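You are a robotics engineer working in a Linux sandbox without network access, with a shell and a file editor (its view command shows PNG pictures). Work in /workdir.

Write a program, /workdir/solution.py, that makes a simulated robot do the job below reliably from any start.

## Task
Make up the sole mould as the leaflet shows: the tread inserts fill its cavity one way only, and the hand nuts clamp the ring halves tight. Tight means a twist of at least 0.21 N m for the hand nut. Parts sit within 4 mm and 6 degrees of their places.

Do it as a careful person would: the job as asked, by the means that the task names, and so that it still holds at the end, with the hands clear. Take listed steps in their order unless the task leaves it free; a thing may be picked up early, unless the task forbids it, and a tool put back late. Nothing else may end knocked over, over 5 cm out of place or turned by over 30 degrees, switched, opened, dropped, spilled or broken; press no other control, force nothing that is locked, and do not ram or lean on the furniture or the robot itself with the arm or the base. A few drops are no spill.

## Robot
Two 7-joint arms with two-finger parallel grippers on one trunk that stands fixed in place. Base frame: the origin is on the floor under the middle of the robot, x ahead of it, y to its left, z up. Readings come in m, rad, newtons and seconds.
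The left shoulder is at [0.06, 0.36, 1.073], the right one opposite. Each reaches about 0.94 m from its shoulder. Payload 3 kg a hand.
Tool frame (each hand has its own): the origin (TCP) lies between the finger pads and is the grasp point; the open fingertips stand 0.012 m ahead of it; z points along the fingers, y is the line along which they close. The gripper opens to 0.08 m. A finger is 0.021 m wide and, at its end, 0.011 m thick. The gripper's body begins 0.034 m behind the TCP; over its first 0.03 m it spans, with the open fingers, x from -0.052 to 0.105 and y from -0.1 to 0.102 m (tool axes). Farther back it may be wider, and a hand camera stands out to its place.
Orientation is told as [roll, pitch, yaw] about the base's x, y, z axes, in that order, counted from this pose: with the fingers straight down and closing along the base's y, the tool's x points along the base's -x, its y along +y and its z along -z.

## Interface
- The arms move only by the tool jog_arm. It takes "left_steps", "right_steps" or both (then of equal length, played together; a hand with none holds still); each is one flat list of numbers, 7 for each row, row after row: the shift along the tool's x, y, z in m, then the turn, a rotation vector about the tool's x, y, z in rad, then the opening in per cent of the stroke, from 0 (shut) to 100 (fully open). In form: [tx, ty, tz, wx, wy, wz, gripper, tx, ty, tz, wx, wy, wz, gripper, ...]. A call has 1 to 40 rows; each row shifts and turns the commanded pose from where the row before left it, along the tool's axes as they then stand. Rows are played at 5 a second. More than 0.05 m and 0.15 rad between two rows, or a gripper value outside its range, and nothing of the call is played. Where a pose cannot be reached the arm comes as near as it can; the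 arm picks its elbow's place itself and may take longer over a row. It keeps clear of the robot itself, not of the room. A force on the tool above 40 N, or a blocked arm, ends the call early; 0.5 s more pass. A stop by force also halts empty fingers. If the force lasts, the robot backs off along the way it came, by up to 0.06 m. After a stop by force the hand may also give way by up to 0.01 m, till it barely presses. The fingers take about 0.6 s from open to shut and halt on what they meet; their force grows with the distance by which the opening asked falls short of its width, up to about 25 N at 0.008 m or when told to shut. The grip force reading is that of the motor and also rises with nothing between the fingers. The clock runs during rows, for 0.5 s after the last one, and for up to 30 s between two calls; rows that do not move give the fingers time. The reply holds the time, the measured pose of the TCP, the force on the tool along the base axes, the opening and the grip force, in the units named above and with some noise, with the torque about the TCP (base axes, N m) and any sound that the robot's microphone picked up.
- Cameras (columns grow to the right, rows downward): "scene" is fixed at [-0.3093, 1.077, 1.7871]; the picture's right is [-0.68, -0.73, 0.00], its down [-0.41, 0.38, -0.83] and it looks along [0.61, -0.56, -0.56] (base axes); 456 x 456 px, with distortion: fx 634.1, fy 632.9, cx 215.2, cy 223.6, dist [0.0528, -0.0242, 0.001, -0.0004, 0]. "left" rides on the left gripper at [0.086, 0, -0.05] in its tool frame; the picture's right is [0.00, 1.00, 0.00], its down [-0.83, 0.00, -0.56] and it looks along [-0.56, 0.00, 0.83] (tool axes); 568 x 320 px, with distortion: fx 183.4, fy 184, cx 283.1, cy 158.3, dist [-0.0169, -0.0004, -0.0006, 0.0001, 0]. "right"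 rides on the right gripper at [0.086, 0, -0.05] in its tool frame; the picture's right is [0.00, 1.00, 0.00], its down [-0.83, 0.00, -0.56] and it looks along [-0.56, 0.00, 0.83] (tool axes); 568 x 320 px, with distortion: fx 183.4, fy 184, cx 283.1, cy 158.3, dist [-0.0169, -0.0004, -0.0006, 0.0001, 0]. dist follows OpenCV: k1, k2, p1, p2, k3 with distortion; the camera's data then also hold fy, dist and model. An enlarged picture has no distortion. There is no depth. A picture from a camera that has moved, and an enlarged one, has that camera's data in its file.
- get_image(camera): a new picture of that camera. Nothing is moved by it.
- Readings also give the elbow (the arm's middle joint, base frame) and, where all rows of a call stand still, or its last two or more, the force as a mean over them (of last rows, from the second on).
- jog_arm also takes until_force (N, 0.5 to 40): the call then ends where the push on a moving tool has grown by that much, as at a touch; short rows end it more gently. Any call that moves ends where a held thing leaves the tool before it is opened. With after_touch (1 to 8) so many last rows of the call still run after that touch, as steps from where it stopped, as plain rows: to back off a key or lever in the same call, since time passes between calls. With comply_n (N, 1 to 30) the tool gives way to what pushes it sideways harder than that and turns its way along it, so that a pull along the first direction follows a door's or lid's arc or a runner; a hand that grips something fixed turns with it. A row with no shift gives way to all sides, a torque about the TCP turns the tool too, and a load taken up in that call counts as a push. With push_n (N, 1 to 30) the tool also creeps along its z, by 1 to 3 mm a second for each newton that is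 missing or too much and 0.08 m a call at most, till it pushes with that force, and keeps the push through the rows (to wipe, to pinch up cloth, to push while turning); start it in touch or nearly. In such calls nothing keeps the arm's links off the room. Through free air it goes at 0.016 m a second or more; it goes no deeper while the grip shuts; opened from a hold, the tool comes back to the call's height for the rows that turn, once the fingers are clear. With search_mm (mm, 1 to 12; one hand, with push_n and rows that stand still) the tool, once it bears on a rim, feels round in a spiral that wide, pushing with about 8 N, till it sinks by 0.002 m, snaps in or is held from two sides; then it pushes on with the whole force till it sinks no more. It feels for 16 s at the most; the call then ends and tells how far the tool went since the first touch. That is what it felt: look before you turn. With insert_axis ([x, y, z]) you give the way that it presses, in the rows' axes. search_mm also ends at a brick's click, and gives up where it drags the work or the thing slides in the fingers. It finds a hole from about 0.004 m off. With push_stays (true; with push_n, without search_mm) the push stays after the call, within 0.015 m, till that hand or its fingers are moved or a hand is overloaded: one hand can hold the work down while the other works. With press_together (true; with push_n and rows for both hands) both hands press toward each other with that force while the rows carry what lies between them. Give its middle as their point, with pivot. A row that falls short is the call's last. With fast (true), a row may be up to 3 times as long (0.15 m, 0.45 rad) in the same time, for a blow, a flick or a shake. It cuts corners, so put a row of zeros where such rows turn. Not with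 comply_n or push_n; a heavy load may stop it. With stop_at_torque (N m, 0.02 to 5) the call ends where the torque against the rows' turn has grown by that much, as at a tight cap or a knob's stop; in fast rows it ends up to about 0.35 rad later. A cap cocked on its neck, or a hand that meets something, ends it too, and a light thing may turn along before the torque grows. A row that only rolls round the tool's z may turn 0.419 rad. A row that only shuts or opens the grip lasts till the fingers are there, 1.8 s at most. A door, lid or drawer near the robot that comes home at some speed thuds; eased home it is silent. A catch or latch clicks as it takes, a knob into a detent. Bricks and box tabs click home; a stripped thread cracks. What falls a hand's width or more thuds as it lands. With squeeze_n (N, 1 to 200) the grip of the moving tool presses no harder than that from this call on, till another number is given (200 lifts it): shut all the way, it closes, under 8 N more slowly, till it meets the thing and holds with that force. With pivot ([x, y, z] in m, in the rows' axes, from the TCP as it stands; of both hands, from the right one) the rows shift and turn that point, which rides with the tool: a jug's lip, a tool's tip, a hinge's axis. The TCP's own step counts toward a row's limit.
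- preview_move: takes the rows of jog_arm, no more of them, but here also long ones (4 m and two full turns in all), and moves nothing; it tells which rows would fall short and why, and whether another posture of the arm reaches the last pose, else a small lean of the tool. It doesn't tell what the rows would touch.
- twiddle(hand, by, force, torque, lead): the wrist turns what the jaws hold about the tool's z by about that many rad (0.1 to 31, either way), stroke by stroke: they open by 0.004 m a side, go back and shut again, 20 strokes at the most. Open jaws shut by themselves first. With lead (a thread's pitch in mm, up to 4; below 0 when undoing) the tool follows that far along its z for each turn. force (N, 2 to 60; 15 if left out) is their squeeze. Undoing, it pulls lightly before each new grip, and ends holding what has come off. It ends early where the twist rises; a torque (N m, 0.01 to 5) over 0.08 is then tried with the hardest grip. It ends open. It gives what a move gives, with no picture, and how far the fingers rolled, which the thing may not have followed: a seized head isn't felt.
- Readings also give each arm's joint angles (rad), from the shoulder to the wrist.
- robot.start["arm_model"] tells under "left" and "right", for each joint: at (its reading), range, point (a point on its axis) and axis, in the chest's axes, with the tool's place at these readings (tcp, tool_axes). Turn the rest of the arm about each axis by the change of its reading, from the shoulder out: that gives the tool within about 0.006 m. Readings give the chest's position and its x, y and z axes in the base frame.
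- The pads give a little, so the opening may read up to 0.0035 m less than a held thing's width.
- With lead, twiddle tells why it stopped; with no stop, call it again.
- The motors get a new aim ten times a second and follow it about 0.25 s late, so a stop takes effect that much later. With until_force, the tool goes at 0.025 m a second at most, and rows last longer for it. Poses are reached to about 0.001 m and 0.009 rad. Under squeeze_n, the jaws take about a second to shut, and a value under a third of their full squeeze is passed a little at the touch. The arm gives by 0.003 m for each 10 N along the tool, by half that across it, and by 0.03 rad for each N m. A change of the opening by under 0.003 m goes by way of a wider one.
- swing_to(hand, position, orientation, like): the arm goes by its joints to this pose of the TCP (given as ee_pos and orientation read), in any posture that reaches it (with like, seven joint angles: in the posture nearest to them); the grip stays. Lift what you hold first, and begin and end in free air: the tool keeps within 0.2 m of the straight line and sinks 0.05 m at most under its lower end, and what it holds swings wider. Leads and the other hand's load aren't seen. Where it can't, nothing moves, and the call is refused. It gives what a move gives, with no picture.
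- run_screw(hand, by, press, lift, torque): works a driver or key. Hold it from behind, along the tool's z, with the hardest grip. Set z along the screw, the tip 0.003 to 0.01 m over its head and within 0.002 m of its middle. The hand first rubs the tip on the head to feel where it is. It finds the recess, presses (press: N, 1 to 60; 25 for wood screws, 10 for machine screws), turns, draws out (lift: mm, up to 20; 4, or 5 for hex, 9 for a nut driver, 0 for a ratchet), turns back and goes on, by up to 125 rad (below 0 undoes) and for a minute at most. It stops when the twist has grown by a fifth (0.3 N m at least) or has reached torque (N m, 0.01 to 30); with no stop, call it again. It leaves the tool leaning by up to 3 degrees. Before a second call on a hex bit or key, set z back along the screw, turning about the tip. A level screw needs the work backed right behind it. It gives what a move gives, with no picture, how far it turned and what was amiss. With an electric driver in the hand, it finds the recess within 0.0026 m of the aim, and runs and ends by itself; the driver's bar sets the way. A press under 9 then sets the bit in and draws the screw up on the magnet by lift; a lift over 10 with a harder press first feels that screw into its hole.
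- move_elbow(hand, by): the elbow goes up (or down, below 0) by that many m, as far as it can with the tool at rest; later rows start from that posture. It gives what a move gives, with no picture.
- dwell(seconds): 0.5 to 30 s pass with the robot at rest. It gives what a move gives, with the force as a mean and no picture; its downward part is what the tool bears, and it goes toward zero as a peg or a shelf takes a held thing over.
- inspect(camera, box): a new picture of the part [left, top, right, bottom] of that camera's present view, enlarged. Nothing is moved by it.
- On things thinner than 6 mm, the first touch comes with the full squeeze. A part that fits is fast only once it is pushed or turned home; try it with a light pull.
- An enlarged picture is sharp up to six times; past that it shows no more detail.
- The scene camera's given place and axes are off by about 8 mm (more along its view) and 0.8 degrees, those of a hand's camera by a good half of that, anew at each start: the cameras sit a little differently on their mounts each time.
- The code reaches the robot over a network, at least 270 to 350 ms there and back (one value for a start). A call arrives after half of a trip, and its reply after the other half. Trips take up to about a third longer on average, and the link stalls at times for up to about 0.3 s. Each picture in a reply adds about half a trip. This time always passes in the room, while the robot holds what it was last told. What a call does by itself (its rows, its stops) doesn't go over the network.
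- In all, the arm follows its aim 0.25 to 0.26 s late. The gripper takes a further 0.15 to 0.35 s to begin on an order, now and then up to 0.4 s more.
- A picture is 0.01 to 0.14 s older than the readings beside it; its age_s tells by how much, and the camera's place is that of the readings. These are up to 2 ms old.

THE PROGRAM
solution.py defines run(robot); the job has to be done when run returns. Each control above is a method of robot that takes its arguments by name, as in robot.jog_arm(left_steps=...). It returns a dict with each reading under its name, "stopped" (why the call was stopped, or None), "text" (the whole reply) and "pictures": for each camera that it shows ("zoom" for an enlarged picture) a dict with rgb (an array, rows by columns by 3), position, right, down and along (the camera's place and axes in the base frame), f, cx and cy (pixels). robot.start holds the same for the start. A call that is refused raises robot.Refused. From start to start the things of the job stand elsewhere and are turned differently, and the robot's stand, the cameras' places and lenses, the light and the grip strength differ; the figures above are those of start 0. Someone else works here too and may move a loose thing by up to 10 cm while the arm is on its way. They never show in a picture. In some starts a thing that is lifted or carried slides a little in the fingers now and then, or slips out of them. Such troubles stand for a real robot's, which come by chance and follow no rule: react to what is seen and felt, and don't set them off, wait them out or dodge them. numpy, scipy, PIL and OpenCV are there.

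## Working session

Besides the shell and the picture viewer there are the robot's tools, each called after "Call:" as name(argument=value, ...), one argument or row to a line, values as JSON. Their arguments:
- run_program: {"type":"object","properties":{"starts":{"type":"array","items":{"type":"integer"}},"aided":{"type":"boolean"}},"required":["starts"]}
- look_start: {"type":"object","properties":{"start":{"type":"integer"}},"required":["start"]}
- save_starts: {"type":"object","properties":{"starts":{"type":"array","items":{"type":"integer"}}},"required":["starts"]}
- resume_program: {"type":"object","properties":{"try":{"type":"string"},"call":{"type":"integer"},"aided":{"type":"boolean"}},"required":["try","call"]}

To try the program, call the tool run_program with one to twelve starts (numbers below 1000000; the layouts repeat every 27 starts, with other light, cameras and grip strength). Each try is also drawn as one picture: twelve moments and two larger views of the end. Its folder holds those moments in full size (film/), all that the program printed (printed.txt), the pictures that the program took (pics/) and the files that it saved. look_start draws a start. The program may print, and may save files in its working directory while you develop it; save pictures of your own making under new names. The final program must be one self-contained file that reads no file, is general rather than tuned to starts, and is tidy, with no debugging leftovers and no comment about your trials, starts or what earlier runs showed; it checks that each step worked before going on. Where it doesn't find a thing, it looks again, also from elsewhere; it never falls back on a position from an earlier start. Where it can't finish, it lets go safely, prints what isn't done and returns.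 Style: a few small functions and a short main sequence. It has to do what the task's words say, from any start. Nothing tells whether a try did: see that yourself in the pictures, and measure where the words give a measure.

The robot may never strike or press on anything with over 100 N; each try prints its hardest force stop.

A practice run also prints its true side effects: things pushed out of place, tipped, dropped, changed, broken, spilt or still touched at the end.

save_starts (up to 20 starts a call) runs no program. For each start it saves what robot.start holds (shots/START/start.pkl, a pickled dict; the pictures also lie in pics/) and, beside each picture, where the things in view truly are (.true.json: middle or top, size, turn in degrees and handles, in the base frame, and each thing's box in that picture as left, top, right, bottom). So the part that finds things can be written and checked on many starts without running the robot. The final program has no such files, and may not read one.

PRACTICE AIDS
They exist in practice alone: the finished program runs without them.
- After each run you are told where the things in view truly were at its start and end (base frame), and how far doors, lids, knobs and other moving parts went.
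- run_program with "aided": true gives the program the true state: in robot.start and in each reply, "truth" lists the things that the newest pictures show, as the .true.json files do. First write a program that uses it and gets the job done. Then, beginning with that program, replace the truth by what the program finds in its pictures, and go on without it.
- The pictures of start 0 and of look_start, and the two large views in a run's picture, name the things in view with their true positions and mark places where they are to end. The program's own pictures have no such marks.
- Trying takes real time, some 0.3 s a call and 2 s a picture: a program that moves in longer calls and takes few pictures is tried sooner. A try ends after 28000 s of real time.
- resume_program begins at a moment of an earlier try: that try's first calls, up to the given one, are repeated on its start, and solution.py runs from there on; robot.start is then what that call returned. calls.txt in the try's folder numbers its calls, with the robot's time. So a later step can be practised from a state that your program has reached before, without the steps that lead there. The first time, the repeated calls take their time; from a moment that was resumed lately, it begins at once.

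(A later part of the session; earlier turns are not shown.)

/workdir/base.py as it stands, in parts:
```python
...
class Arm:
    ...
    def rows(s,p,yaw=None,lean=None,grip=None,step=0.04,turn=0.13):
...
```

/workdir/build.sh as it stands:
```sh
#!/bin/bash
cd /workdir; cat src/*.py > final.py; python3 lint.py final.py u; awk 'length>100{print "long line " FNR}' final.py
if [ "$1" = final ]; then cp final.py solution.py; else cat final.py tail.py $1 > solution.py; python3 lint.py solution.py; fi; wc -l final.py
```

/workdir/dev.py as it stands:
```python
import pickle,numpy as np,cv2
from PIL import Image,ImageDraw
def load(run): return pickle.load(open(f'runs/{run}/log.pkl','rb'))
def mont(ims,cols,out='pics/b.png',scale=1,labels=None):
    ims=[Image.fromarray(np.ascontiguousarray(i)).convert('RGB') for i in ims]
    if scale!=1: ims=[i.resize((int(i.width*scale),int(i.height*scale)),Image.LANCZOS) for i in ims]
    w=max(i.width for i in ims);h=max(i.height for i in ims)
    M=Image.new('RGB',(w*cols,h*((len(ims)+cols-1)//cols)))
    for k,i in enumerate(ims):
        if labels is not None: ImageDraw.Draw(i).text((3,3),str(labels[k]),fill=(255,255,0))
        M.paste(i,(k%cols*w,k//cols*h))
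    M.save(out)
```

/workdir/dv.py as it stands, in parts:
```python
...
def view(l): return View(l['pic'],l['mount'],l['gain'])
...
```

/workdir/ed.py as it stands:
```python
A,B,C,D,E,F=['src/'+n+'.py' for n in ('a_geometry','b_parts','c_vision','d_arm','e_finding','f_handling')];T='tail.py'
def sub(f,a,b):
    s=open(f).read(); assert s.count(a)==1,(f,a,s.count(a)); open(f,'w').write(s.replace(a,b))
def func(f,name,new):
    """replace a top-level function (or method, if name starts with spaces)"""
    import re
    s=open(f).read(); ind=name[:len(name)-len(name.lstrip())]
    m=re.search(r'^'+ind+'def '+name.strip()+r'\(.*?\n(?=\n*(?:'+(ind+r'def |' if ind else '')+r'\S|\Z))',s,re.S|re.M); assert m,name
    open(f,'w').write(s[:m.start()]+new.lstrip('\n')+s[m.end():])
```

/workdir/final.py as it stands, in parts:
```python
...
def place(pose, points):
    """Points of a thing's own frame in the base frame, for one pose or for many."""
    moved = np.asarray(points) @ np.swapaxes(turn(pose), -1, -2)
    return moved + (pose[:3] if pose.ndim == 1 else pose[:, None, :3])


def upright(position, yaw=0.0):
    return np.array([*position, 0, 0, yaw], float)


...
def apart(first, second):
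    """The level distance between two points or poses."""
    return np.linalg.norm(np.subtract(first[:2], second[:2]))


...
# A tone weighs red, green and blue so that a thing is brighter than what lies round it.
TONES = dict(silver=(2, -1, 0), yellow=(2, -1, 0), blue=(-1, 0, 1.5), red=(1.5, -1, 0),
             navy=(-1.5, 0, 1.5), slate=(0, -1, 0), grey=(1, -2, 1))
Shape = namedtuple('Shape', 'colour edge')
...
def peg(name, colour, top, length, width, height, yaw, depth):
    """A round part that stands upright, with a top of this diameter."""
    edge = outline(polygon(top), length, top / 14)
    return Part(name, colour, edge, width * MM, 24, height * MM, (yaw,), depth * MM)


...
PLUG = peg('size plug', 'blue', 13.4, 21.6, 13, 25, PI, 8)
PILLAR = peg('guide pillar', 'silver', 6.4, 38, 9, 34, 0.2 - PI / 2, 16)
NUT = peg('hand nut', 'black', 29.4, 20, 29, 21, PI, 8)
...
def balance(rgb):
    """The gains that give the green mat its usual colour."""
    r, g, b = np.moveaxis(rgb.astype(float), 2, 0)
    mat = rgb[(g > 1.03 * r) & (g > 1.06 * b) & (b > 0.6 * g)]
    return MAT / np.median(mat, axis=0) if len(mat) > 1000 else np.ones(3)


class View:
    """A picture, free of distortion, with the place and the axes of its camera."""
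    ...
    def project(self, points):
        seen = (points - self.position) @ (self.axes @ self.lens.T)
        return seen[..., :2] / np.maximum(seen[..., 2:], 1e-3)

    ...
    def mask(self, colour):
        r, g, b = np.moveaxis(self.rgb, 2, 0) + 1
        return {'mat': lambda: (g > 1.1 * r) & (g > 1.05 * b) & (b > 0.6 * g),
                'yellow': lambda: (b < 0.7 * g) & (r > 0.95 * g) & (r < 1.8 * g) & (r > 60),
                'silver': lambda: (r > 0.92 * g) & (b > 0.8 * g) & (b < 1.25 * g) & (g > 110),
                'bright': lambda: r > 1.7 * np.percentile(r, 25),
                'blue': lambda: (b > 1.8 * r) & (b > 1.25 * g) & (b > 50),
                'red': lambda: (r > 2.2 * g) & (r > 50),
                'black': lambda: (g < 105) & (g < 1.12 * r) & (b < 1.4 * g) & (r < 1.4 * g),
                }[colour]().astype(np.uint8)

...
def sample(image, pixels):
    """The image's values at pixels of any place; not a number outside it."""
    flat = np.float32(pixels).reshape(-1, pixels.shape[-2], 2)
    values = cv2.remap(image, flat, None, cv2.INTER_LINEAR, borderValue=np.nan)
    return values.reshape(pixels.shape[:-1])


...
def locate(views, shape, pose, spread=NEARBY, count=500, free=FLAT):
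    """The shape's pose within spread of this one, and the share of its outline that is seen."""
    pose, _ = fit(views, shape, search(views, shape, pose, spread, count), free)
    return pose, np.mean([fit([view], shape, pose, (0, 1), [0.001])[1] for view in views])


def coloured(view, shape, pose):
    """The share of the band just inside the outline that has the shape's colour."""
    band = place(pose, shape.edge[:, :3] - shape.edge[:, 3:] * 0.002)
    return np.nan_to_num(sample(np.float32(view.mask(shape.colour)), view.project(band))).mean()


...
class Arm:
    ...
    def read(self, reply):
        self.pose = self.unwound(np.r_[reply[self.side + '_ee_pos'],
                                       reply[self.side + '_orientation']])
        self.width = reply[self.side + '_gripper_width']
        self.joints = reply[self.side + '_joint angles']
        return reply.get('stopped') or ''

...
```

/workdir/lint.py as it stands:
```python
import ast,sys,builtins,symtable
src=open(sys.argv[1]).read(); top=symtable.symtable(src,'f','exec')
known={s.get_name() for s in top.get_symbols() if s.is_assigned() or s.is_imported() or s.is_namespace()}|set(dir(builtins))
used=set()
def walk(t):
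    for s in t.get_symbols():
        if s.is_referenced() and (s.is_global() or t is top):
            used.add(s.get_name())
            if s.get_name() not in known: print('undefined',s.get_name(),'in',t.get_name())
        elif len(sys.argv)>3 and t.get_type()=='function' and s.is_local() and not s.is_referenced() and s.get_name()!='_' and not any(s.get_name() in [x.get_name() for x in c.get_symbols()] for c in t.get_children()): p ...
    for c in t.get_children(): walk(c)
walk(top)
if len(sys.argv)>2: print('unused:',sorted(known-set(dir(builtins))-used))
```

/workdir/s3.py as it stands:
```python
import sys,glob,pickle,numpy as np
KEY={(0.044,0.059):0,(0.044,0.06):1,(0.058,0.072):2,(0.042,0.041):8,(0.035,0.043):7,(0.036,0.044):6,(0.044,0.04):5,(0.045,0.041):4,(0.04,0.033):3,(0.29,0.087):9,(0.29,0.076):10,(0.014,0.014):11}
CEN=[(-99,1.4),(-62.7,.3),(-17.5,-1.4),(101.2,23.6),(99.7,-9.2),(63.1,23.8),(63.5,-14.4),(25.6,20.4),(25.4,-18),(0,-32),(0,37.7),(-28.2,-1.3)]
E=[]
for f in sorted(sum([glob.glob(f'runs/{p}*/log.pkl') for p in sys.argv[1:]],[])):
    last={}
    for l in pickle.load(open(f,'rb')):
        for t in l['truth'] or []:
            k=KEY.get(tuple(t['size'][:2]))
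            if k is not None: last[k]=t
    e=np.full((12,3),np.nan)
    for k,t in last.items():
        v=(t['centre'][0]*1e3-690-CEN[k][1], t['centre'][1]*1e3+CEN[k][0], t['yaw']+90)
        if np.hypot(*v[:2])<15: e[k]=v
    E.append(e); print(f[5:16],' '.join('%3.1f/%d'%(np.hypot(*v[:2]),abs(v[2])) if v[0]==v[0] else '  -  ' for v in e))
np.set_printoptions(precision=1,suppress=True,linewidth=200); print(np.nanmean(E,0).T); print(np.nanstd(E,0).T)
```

```bash
cd /workdir; cp solution.py old/final_043.py; cp -r src old/src_043; python3 s3.py 043 | head -12; ls runs/043_start20 runs/043_start20/film; ls runs/043_start44/pics | wc -l; ls runs/043_start44/pics | tail -5; tail -5 runs/043_start20/calls.txt
```

```text
nan
nan
runs/043_start20:
calls.txt
film
film.png
pics
printed.txt
solution.py

runs/043_start20/film:
00_0s.png
01_47s.png
02_135s.png
03_218s.png
04_359s.png
05_571s.png
06_873s.png
07_1081s.png
08_1331s.png
09_1643s.png
10_2273s.png
11_2571s.png
554
948_zoom.png
951_zoom.json
951_zoom.png
954_zoom.json
954_zoom.png
1137 2561.6 s jog_arm
1138 2562.8 s jog_arm
1139 2564.3 s jog_arm
1140 2569.6 s jog_arm
1141 2570.6 s jog_arm/workdir/s3.py:16: RuntimeWarning: Mean of empty slice
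  np.set_printoptions(precision=1,suppress=True,linewidth=200); print(np.nanmean(E,0).T); print(np.nanstd(E,0).T)
numpy/lib/_nanfunctions_impl.py:2015: RuntimeWarning: Degrees of freedom <= 0 for slice.
  var = nanvar(a, axis=axis, dtype=dtype, out=out, ddof=ddof,
```

View /workdir/runs/043_start20/film.png

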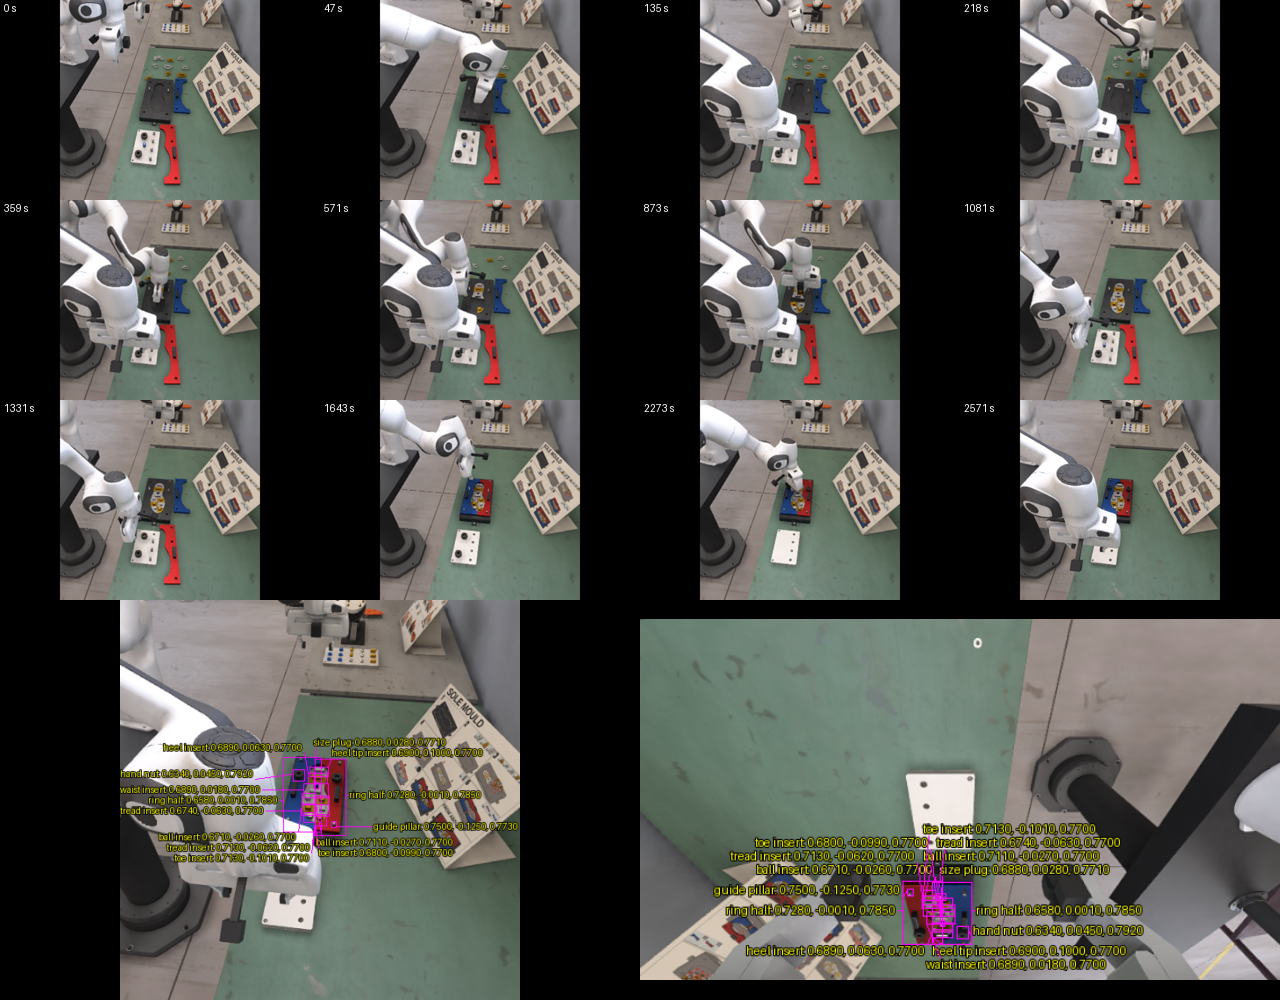

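```bash
cd /workdir && cat > chk.py <<'EOF'
import sys,glob,json,cv2,numpy as np,os
run=sys.argv[1]; rows=[]
for s in sys.argv[2:]:
    d=f'runs/{run}_start{s}'
    ps=sorted(glob.glob(d+'/pics/*_zoom.json'),key=lambda p:int(os.path.basename(p).split('_')[0]))
    best=None
    for p in ps[::-1]:
        j=json.load(open(p))
        if abs(j['position'][1])<0.03 and j['position'][2]>1.0: best=p; break
    a=cv2.imread(best.replace('.json','.png')); a=cv2.resize(a,(568,320))
    f=cv2.imread(sorted(glob.glob(d+'/film/*.png'))[-1]); 
    tw=[l for l in open(d+'/calls.txt') if 'twiddle' in l]
    cv2.putText(a,f'{s} pic {os.path.basename(best)[:-10]} twiddles {len(tw)}',(5,20),0,0.6,(0,255,255),2)
    h,w=f.shape[:2]; f=cv2.resize(f[int(h*.3):int(h*.72),int(w*.3):int(w*.72)],(320,320),interpolation=cv2.INTER_CUBIC)
    rows.append(np.hstack([a,f]))
if len(rows)%2: rows.append(rows[0]*0)
cv2.imwrite('pics/chk.png',np.vstack([np.hstack(rows[i:i+2]) for i in range(0,len(rows),2)]))
EOF
python3 chk.py 043 20 21 22 23 24 25; cp pics/chk.png pics/chk1.png; python3 chk.py 043 26 45 46 54 43 44
```

```text
(no output)
```

View /workdir/pics/chk1.png

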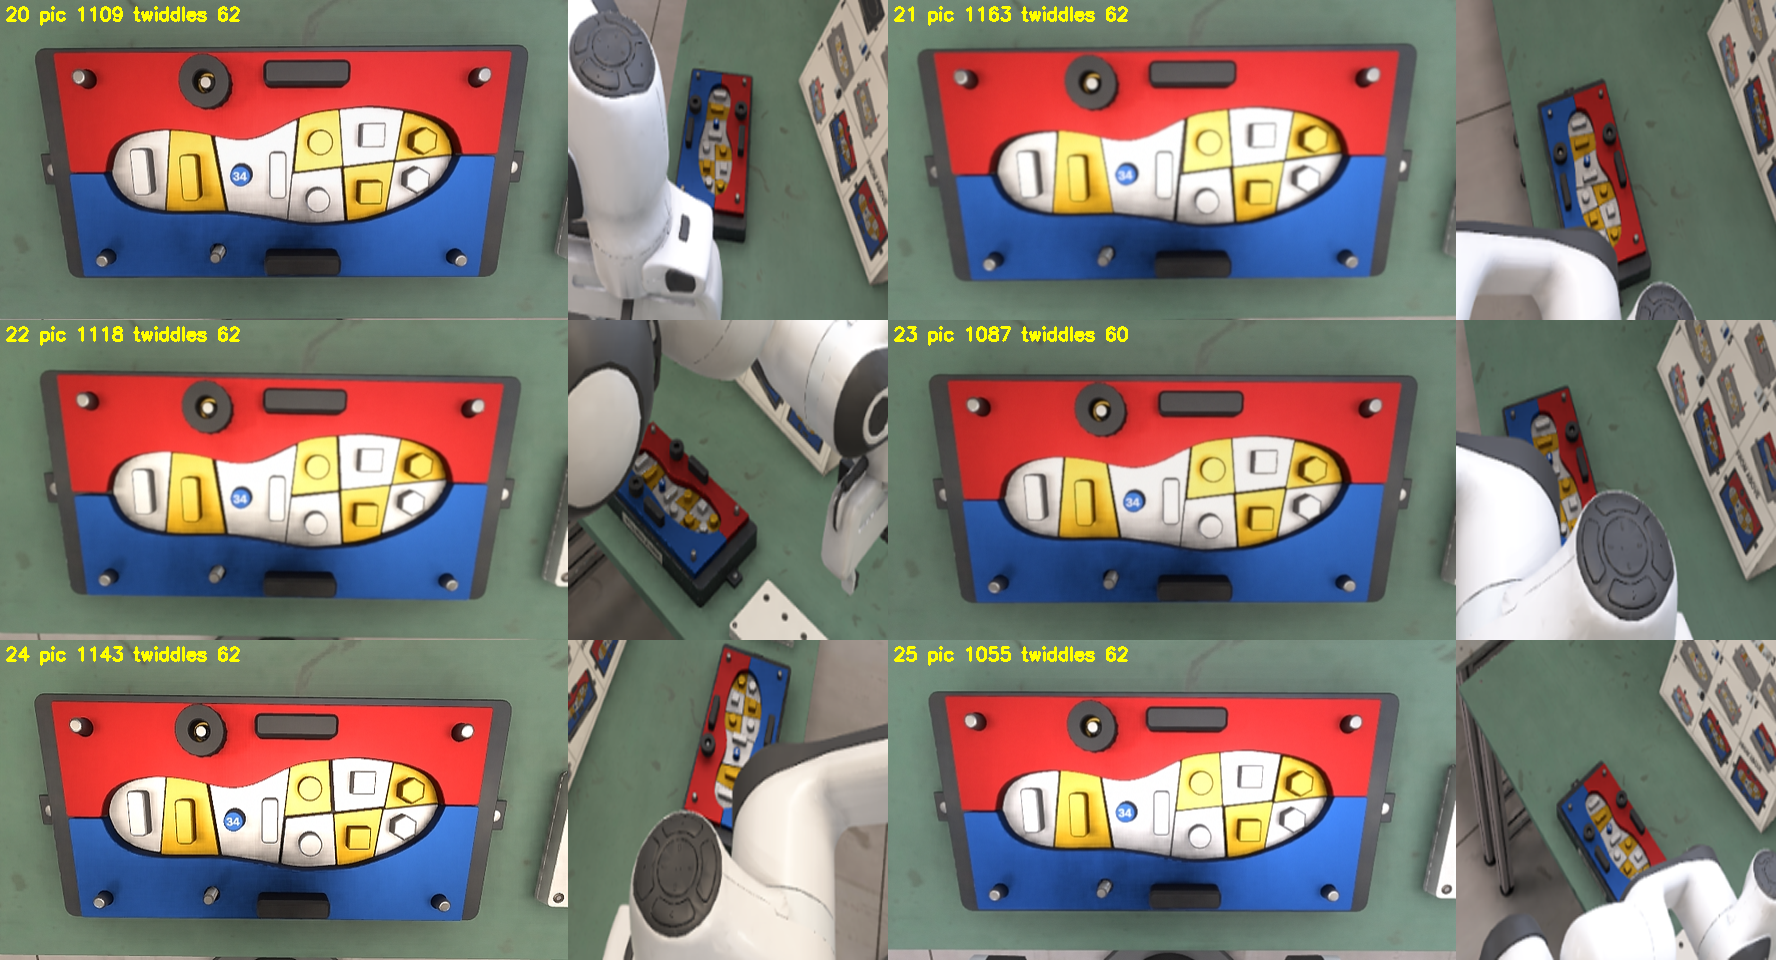

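View /workdir/pics/chk.png

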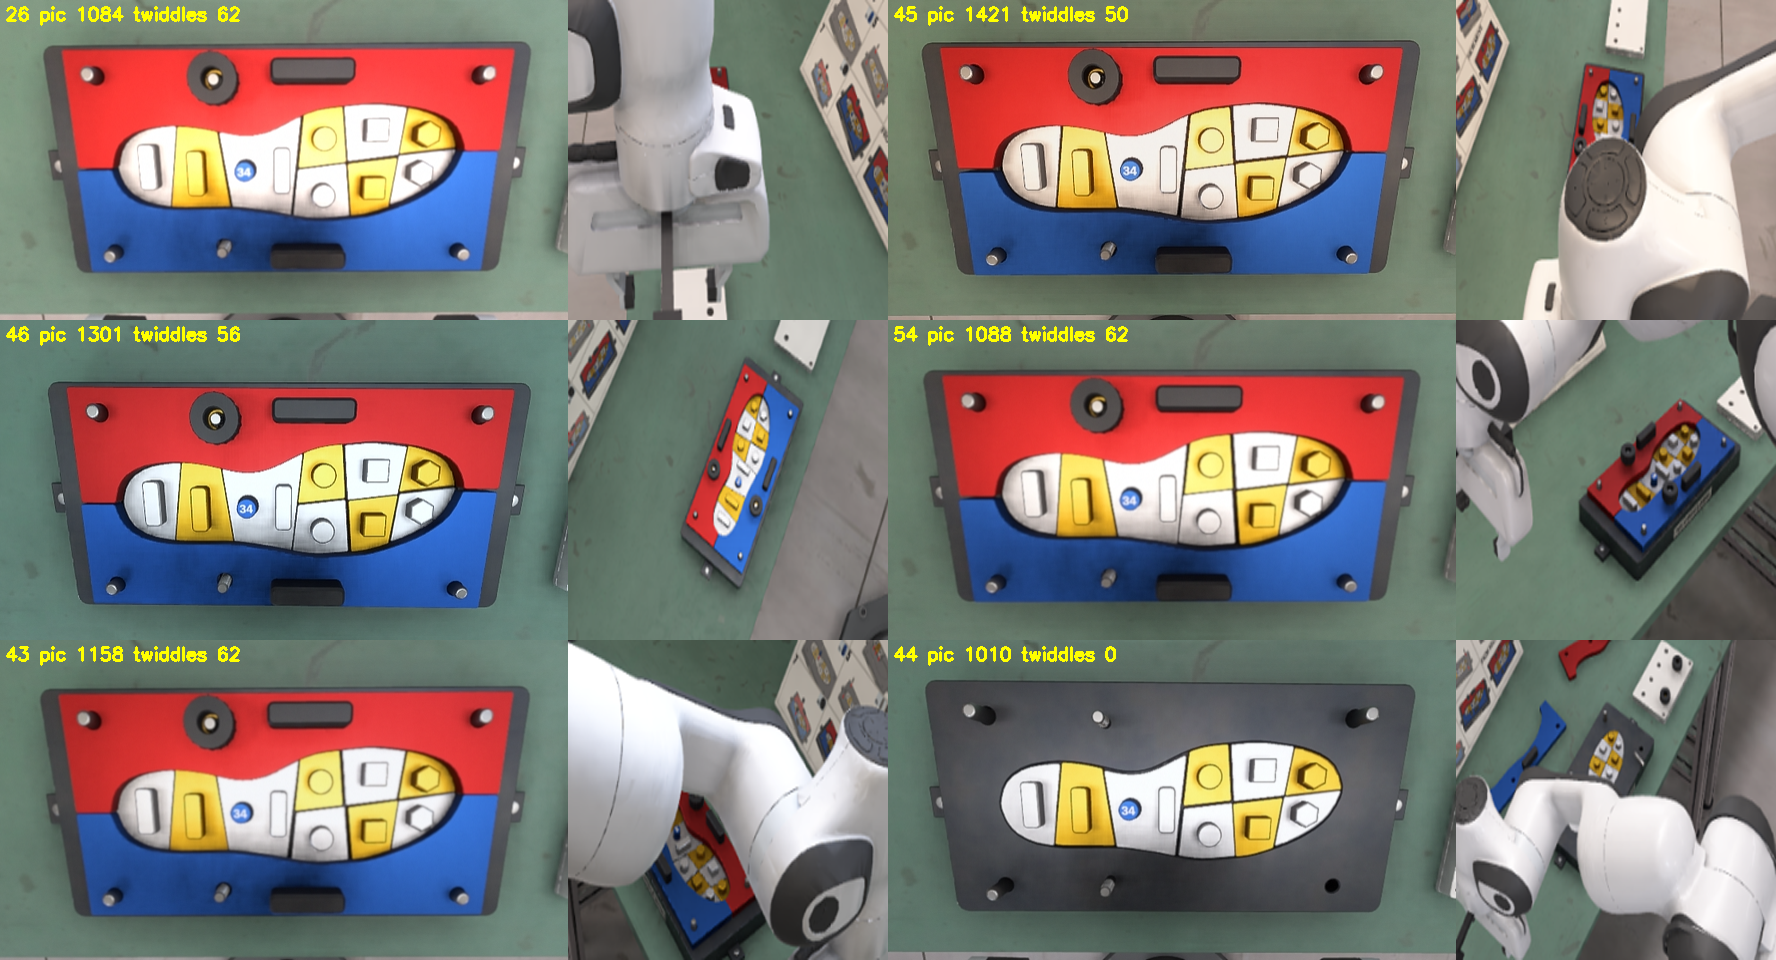

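```bash
cd /workdir && cat > seq.py <<'EOF'
import sys,glob,json,cv2,numpy as np,os
d,a,n=sys.argv[1],int(sys.argv[2]),int(sys.argv[3])
ps=[p for p in sorted(glob.glob(f'runs/{d}/pics/*.png'),key=lambda p:int(os.path.basename(p).split('_')[0])) if int(os.path.basename(p).split('_')[0])>=a][:n]
ims=[]
for p in ps:
    im=cv2.resize(cv2.imread(p),(426,240)); j=json.load(open(p[:-3]+'json'))
    cv2.putText(im,os.path.basename(p)[:-4]+' %.3f %.3f %.3f'%tuple(j['position']),(5,16),0,0.5,(0,255,255),1); ims.append(im)
while len(ims)%4: ims.append(ims[0]*0)
cv2.imwrite('pics/b.png',np.vstack([np.hstack(ims[i:i+4]) for i in range(0,len(ims),4)]))
EOF
python3 seq.py 043_start44 1005 16
```

```text
(no output)
```

View /workdir/pics/b.png

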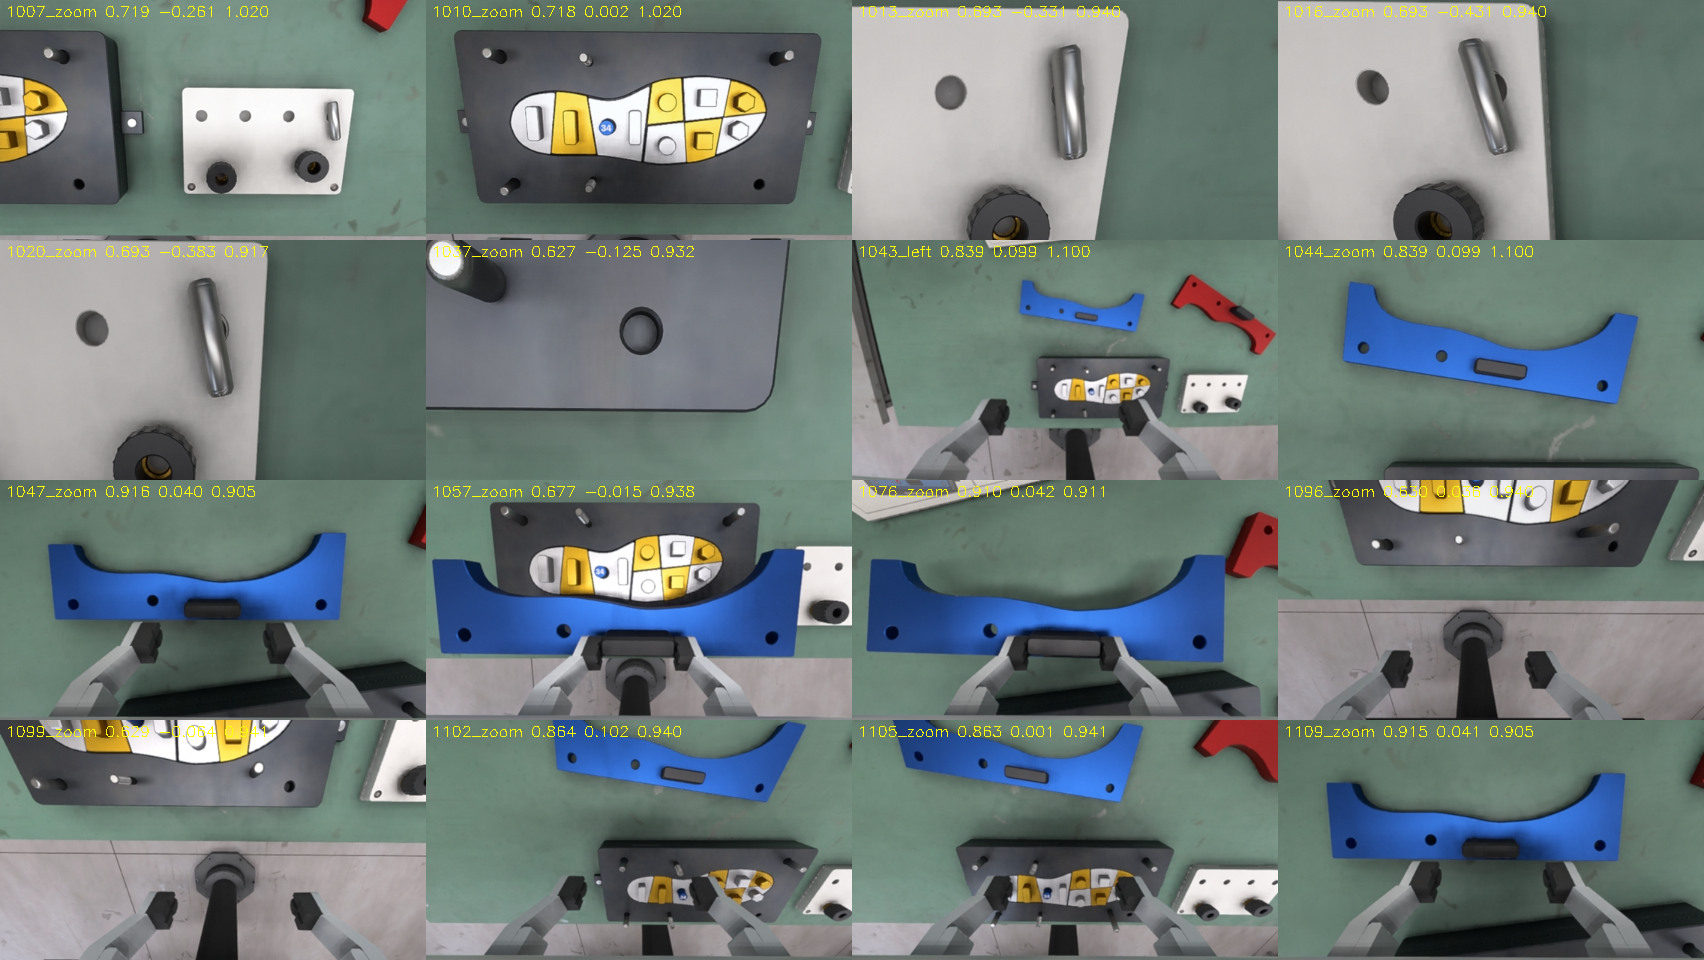

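```bash
cd /workdir && cat > q2.py <<'EOF'
exec(open('dv.py').read().split("if __name__")[0])
import json,os
rows=[]
for d in sorted(glob.glob('runs/04[12]_start*')+glob.glob('runs/039_start*')+glob.glob('runs/03[56]_start*')):
    try: L=pickle.load(open(d+'/log.pkl','rb'))
    except Exception as e: continue
    for l in L:
        if 'seen_down:guide pillar' in l['tag'] and l.get('fits'):
            l['pic']['rgb']=cv2.imdecode(l['pic']['rgb'],1); v=view(l); n,p0,p,q=l['fits'][0]
            there=any(t['name']=='guide pillar' and apart(t['centre'],p0)<0.003 and abs(t['centre'][2]-0.773)<0.003 for t in l['truth'] or [])
            band=place(p,PILLAR.edge[:,:3]-PILLAR.edge[:,3:]*0.002)
            top=np.median(sample(v.rgb[...,0].copy(),v.project(band)))
            rows.append((there,q,coloured(v,PILLAR,p),coloured(v,Shape('bright',PILLAR.edge),p),top,top/np.percentile(v.rgb[...,0],25),d[5:],l['n']))
for t in (True,False):
    R=[r for r in rows if r[0]==t]; A=np.array([r[1:6] for r in R],float)
    print(t,len(R)); print(np.percentile(A,[0,5,50,95,100],axis=0))
    R.sort(key=lambda r:r[5]*(1 if t else -1))
    for r in R[:8]: print('  ',np.array(r[1:6],float),r[6:])
im=cv2.imread('runs/043_start44/pics/1037_zoom.png')[...,2]; print(im[115:130,280:295].mean(), np.percentile(im,25), im[5:35,10:40].mean())
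EOF
python3 q2.py
```

```text
True 129
[[  0.7    1.     1.   170.84   1.73]
 [  0.75   1.     1.   183.61   1.9 ]
 [  0.93   1.     1.   218.04   2.29]
 [  1.     1.     1.   254.46   2.72]
 [  1.     1.     1.   271.08   2.87]]
   [  0.73   1.     1.   196.07   1.73] ('039_start7', 947)
   [  0.75   1.     1.   189.38   1.79] ('039_start4', 729)
   [  0.82   1.     1.   201.64   1.84] ('042_start7', 964)
   [  0.84   1.     1.   182.03   1.84] ('036_start12', 941)
   [  0.95   1.     1.   198.76   1.87] ('039_start12', 935)
   [  0.89   1.     1.   190.77   1.88] ('039_start4', 815)
   [  0.75   1.     1.   201.75   1.88] ('036_start7', 819)
   [  0.89   1.     1.   218.04   1.92] ('039_start30', 849)
False 64
[[  0.     0.     0.    64.83   0.86]
 [  0.     0.     0.    68.01   0.87]
 [  0.5    0.     0.    81.04   0.96]
 [  0.59   0.76   0.   107.24   1.27]
 [  1.     1.     1.   229.69   2.83]]
   [  1.     1.     1.   221.25   2.83] ('041_start34', 238)
   [  0.95   1.     1.   229.69   2.74] ('041_start34', 431)
   [  0.     1.     0.   132.37   1.4 ] ('041_start32', 95)
   [  0.     0.     0.   101.43   1.27] ('041_start4', 215)
   [ 0.    0.    0.   90.84  1.25] ('041_start4', 121)
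   [ 0.    0.    0.   83.17  1.14] ('041_start4', 146)
   [ 0.    0.    0.   91.26  1.1 ] ('041_start34', 95)
   [ 0.57  0.    0.   82.21  1.01] ('041_start32', 123)
100.99111111111111 102.0 237.66555555555556
```

```bash
cd /workdir && cat > q3.py <<'EOF'
exec(open('dv.py').read().split("if __name__")[0])
rows=[]
for d in sorted(glob.glob('runs/04[012]_start*')+glob.glob('runs/039_start*')+glob.glob('runs/03[0-6]_start*')):
    try: L=pickle.load(open(d+'/log.pkl','rb'))
    except Exception as e: continue
    for l in L:
        if l['tag'].endswith('examine_peg:guide pillar') and l.get('fits') and l['truth']:
            l['pic']['rgb']=cv2.imdecode(l['pic']['rgb'],1); v=view(l); n,p0,p,q=l['fits'][0]
            if q<0.55 or coloured(v,PILLAR,p)<0.4: continue
            there=any(t['name']=='guide pillar' and apart(t['centre'],p)<0.004 and t['tilt'] in (0,1,2,3,4,5,180,179) for t in l['truth'])
            band=place(p,PILLAR.edge[:,:3]-PILLAR.edge[:,3:]*0.002)
            top=np.median(sample(v.rgb[...,1].copy(),v.project(band)))
            rows.append((there,'seat' if 'seen_down' in l['tag'] else 'loose' if 'look_for_peg' in l['tag'] else 'rack',q,top,d[5:],l['n']))
for k in ('seat','rack','loose'):
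  for t in (True,False):
    R=sorted([r for r in rows if r[0]==t and r[1]==k],key=lambda r:r[3])
    print(k,t,len(R),[(round(float(r[3])),r[4],r[5]) for r in R[:6]])
EOF
python3 q3.py
```

```text
seat True 137 [(171, '041_start4', 260), (175, '041_start4', 457), (176, '039_start4', 770), (180, '036_start7', 770), (182, '036_start12', 941), (183, '039_start7', 810)]
seat False 0 []
rack True 332 [(171, '041_start4', 48), (175, '041_start4', 275), (176, '039_start4', 747), (178, '030_start7', 493), (179, '039_start30', 776), (180, '036_start7', 749)]
rack False 0 []
loose True 12 [(171, '041_start4', 233), (175, '041_start4', 430), (183, '042_start30', 738), (190, '041_start32', 421), (213, '041_start32', 213), (216, '035_start10', 780)]
loose False 3 [(215, '040_start32', 92), (247, '039_start3', 895), (248, '039_start3', 980)]
```

```bash
cd /workdir && python3 - <<'EOF'
from ed import *
sub(B,"""TONES = dict(silver=(2, -1, 0), yellow=(2, -1, 0), blue=(-1, 0, 1.5), red=(1.5, -1, 0),
             navy=(-1.5, 0, 1.5), slate=(0, -1, 0), grey=(1, -2, 1))""",
"""TONES = dict(silver=(2, -1, 0), polished=(2, -1, 0), yellow=(2, -1, 0), blue=(-1, 0, 1.5),
             red=(1.5, -1, 0), navy=(-1.5, 0, 1.5), slate=(0, -1, 0), grey=(1, -2, 1))""")
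sub(B,"peg('guide pillar', 'silver',","peg('guide pillar', 'polished',")
sub(C,"""                'bright': lambda""","""                'polished': lambda: (r > 0.92 * g) & (g > 145),
                'bright': lambda""")
EOF
./build.sh final; cat > q4.py <<'EOF'
exec(open('dv.py').read().split("if __name__")[0])
import json,os
def pic(p):
    j=json.load(open(p+'.json')); j['rgb']=cv2.imread(p+'.png')[...,::-1]; return j
d='runs/043_start44/pics/'
w=sorted([p for p in glob.glob(d+'*_right.png') if int(os.path.basename(p).split('_')[0])<1037],key=lambda p:int(os.path.basename(p).split('_')[0]))[-1]
g=balance(pic(w[:-4])['rgb']); v=View(pic(d+'1037_zoom'),np.zeros(6),g); print(g, v.rgb[115:130,280:295].mean((0,1)))
p,q=locate([v],PILLAR,upright((0.63,-0.125,0.754)),(0.006,0.006,0,0,0,0),3000,(0,1))
print(p,q,'old',coloured(v,Shape('silver',PILLAR.edge),p),'new',coloured(v,PILLAR,p))
n=bad=0
for r in sorted(glob.glob('runs/042_start*')+glob.glob('runs/041_start*')+glob.glob('runs/039_start*')):
    for l in pickle.load(open(r+'/log.pkl','rb')):
        if l['tag'].endswith('examine_peg:guide pillar') and l.get('fits'):
            l['pic']['rgb']=cv2.imdecode(l['pic']['rgb'],1); v=view(l); _,p0,p,q=l['fits'][0]
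            if q>0.55 and coloured(v,Shape('silver',PILLAR.edge),p)>0.4: n+=1; bad+=coloured(v,PILLAR,p)<0.9
print(n,bad)
EOF
python3 q4.py
```

```text
unused: ['run']
1354 final.py
[1.06 1.09 1.01] [106.72 113.73 111.2 ]
[ 0.63 -0.12  0.75  0.    0.    0.  ] 0.0 old 1.0 new 0.0
217 0
```

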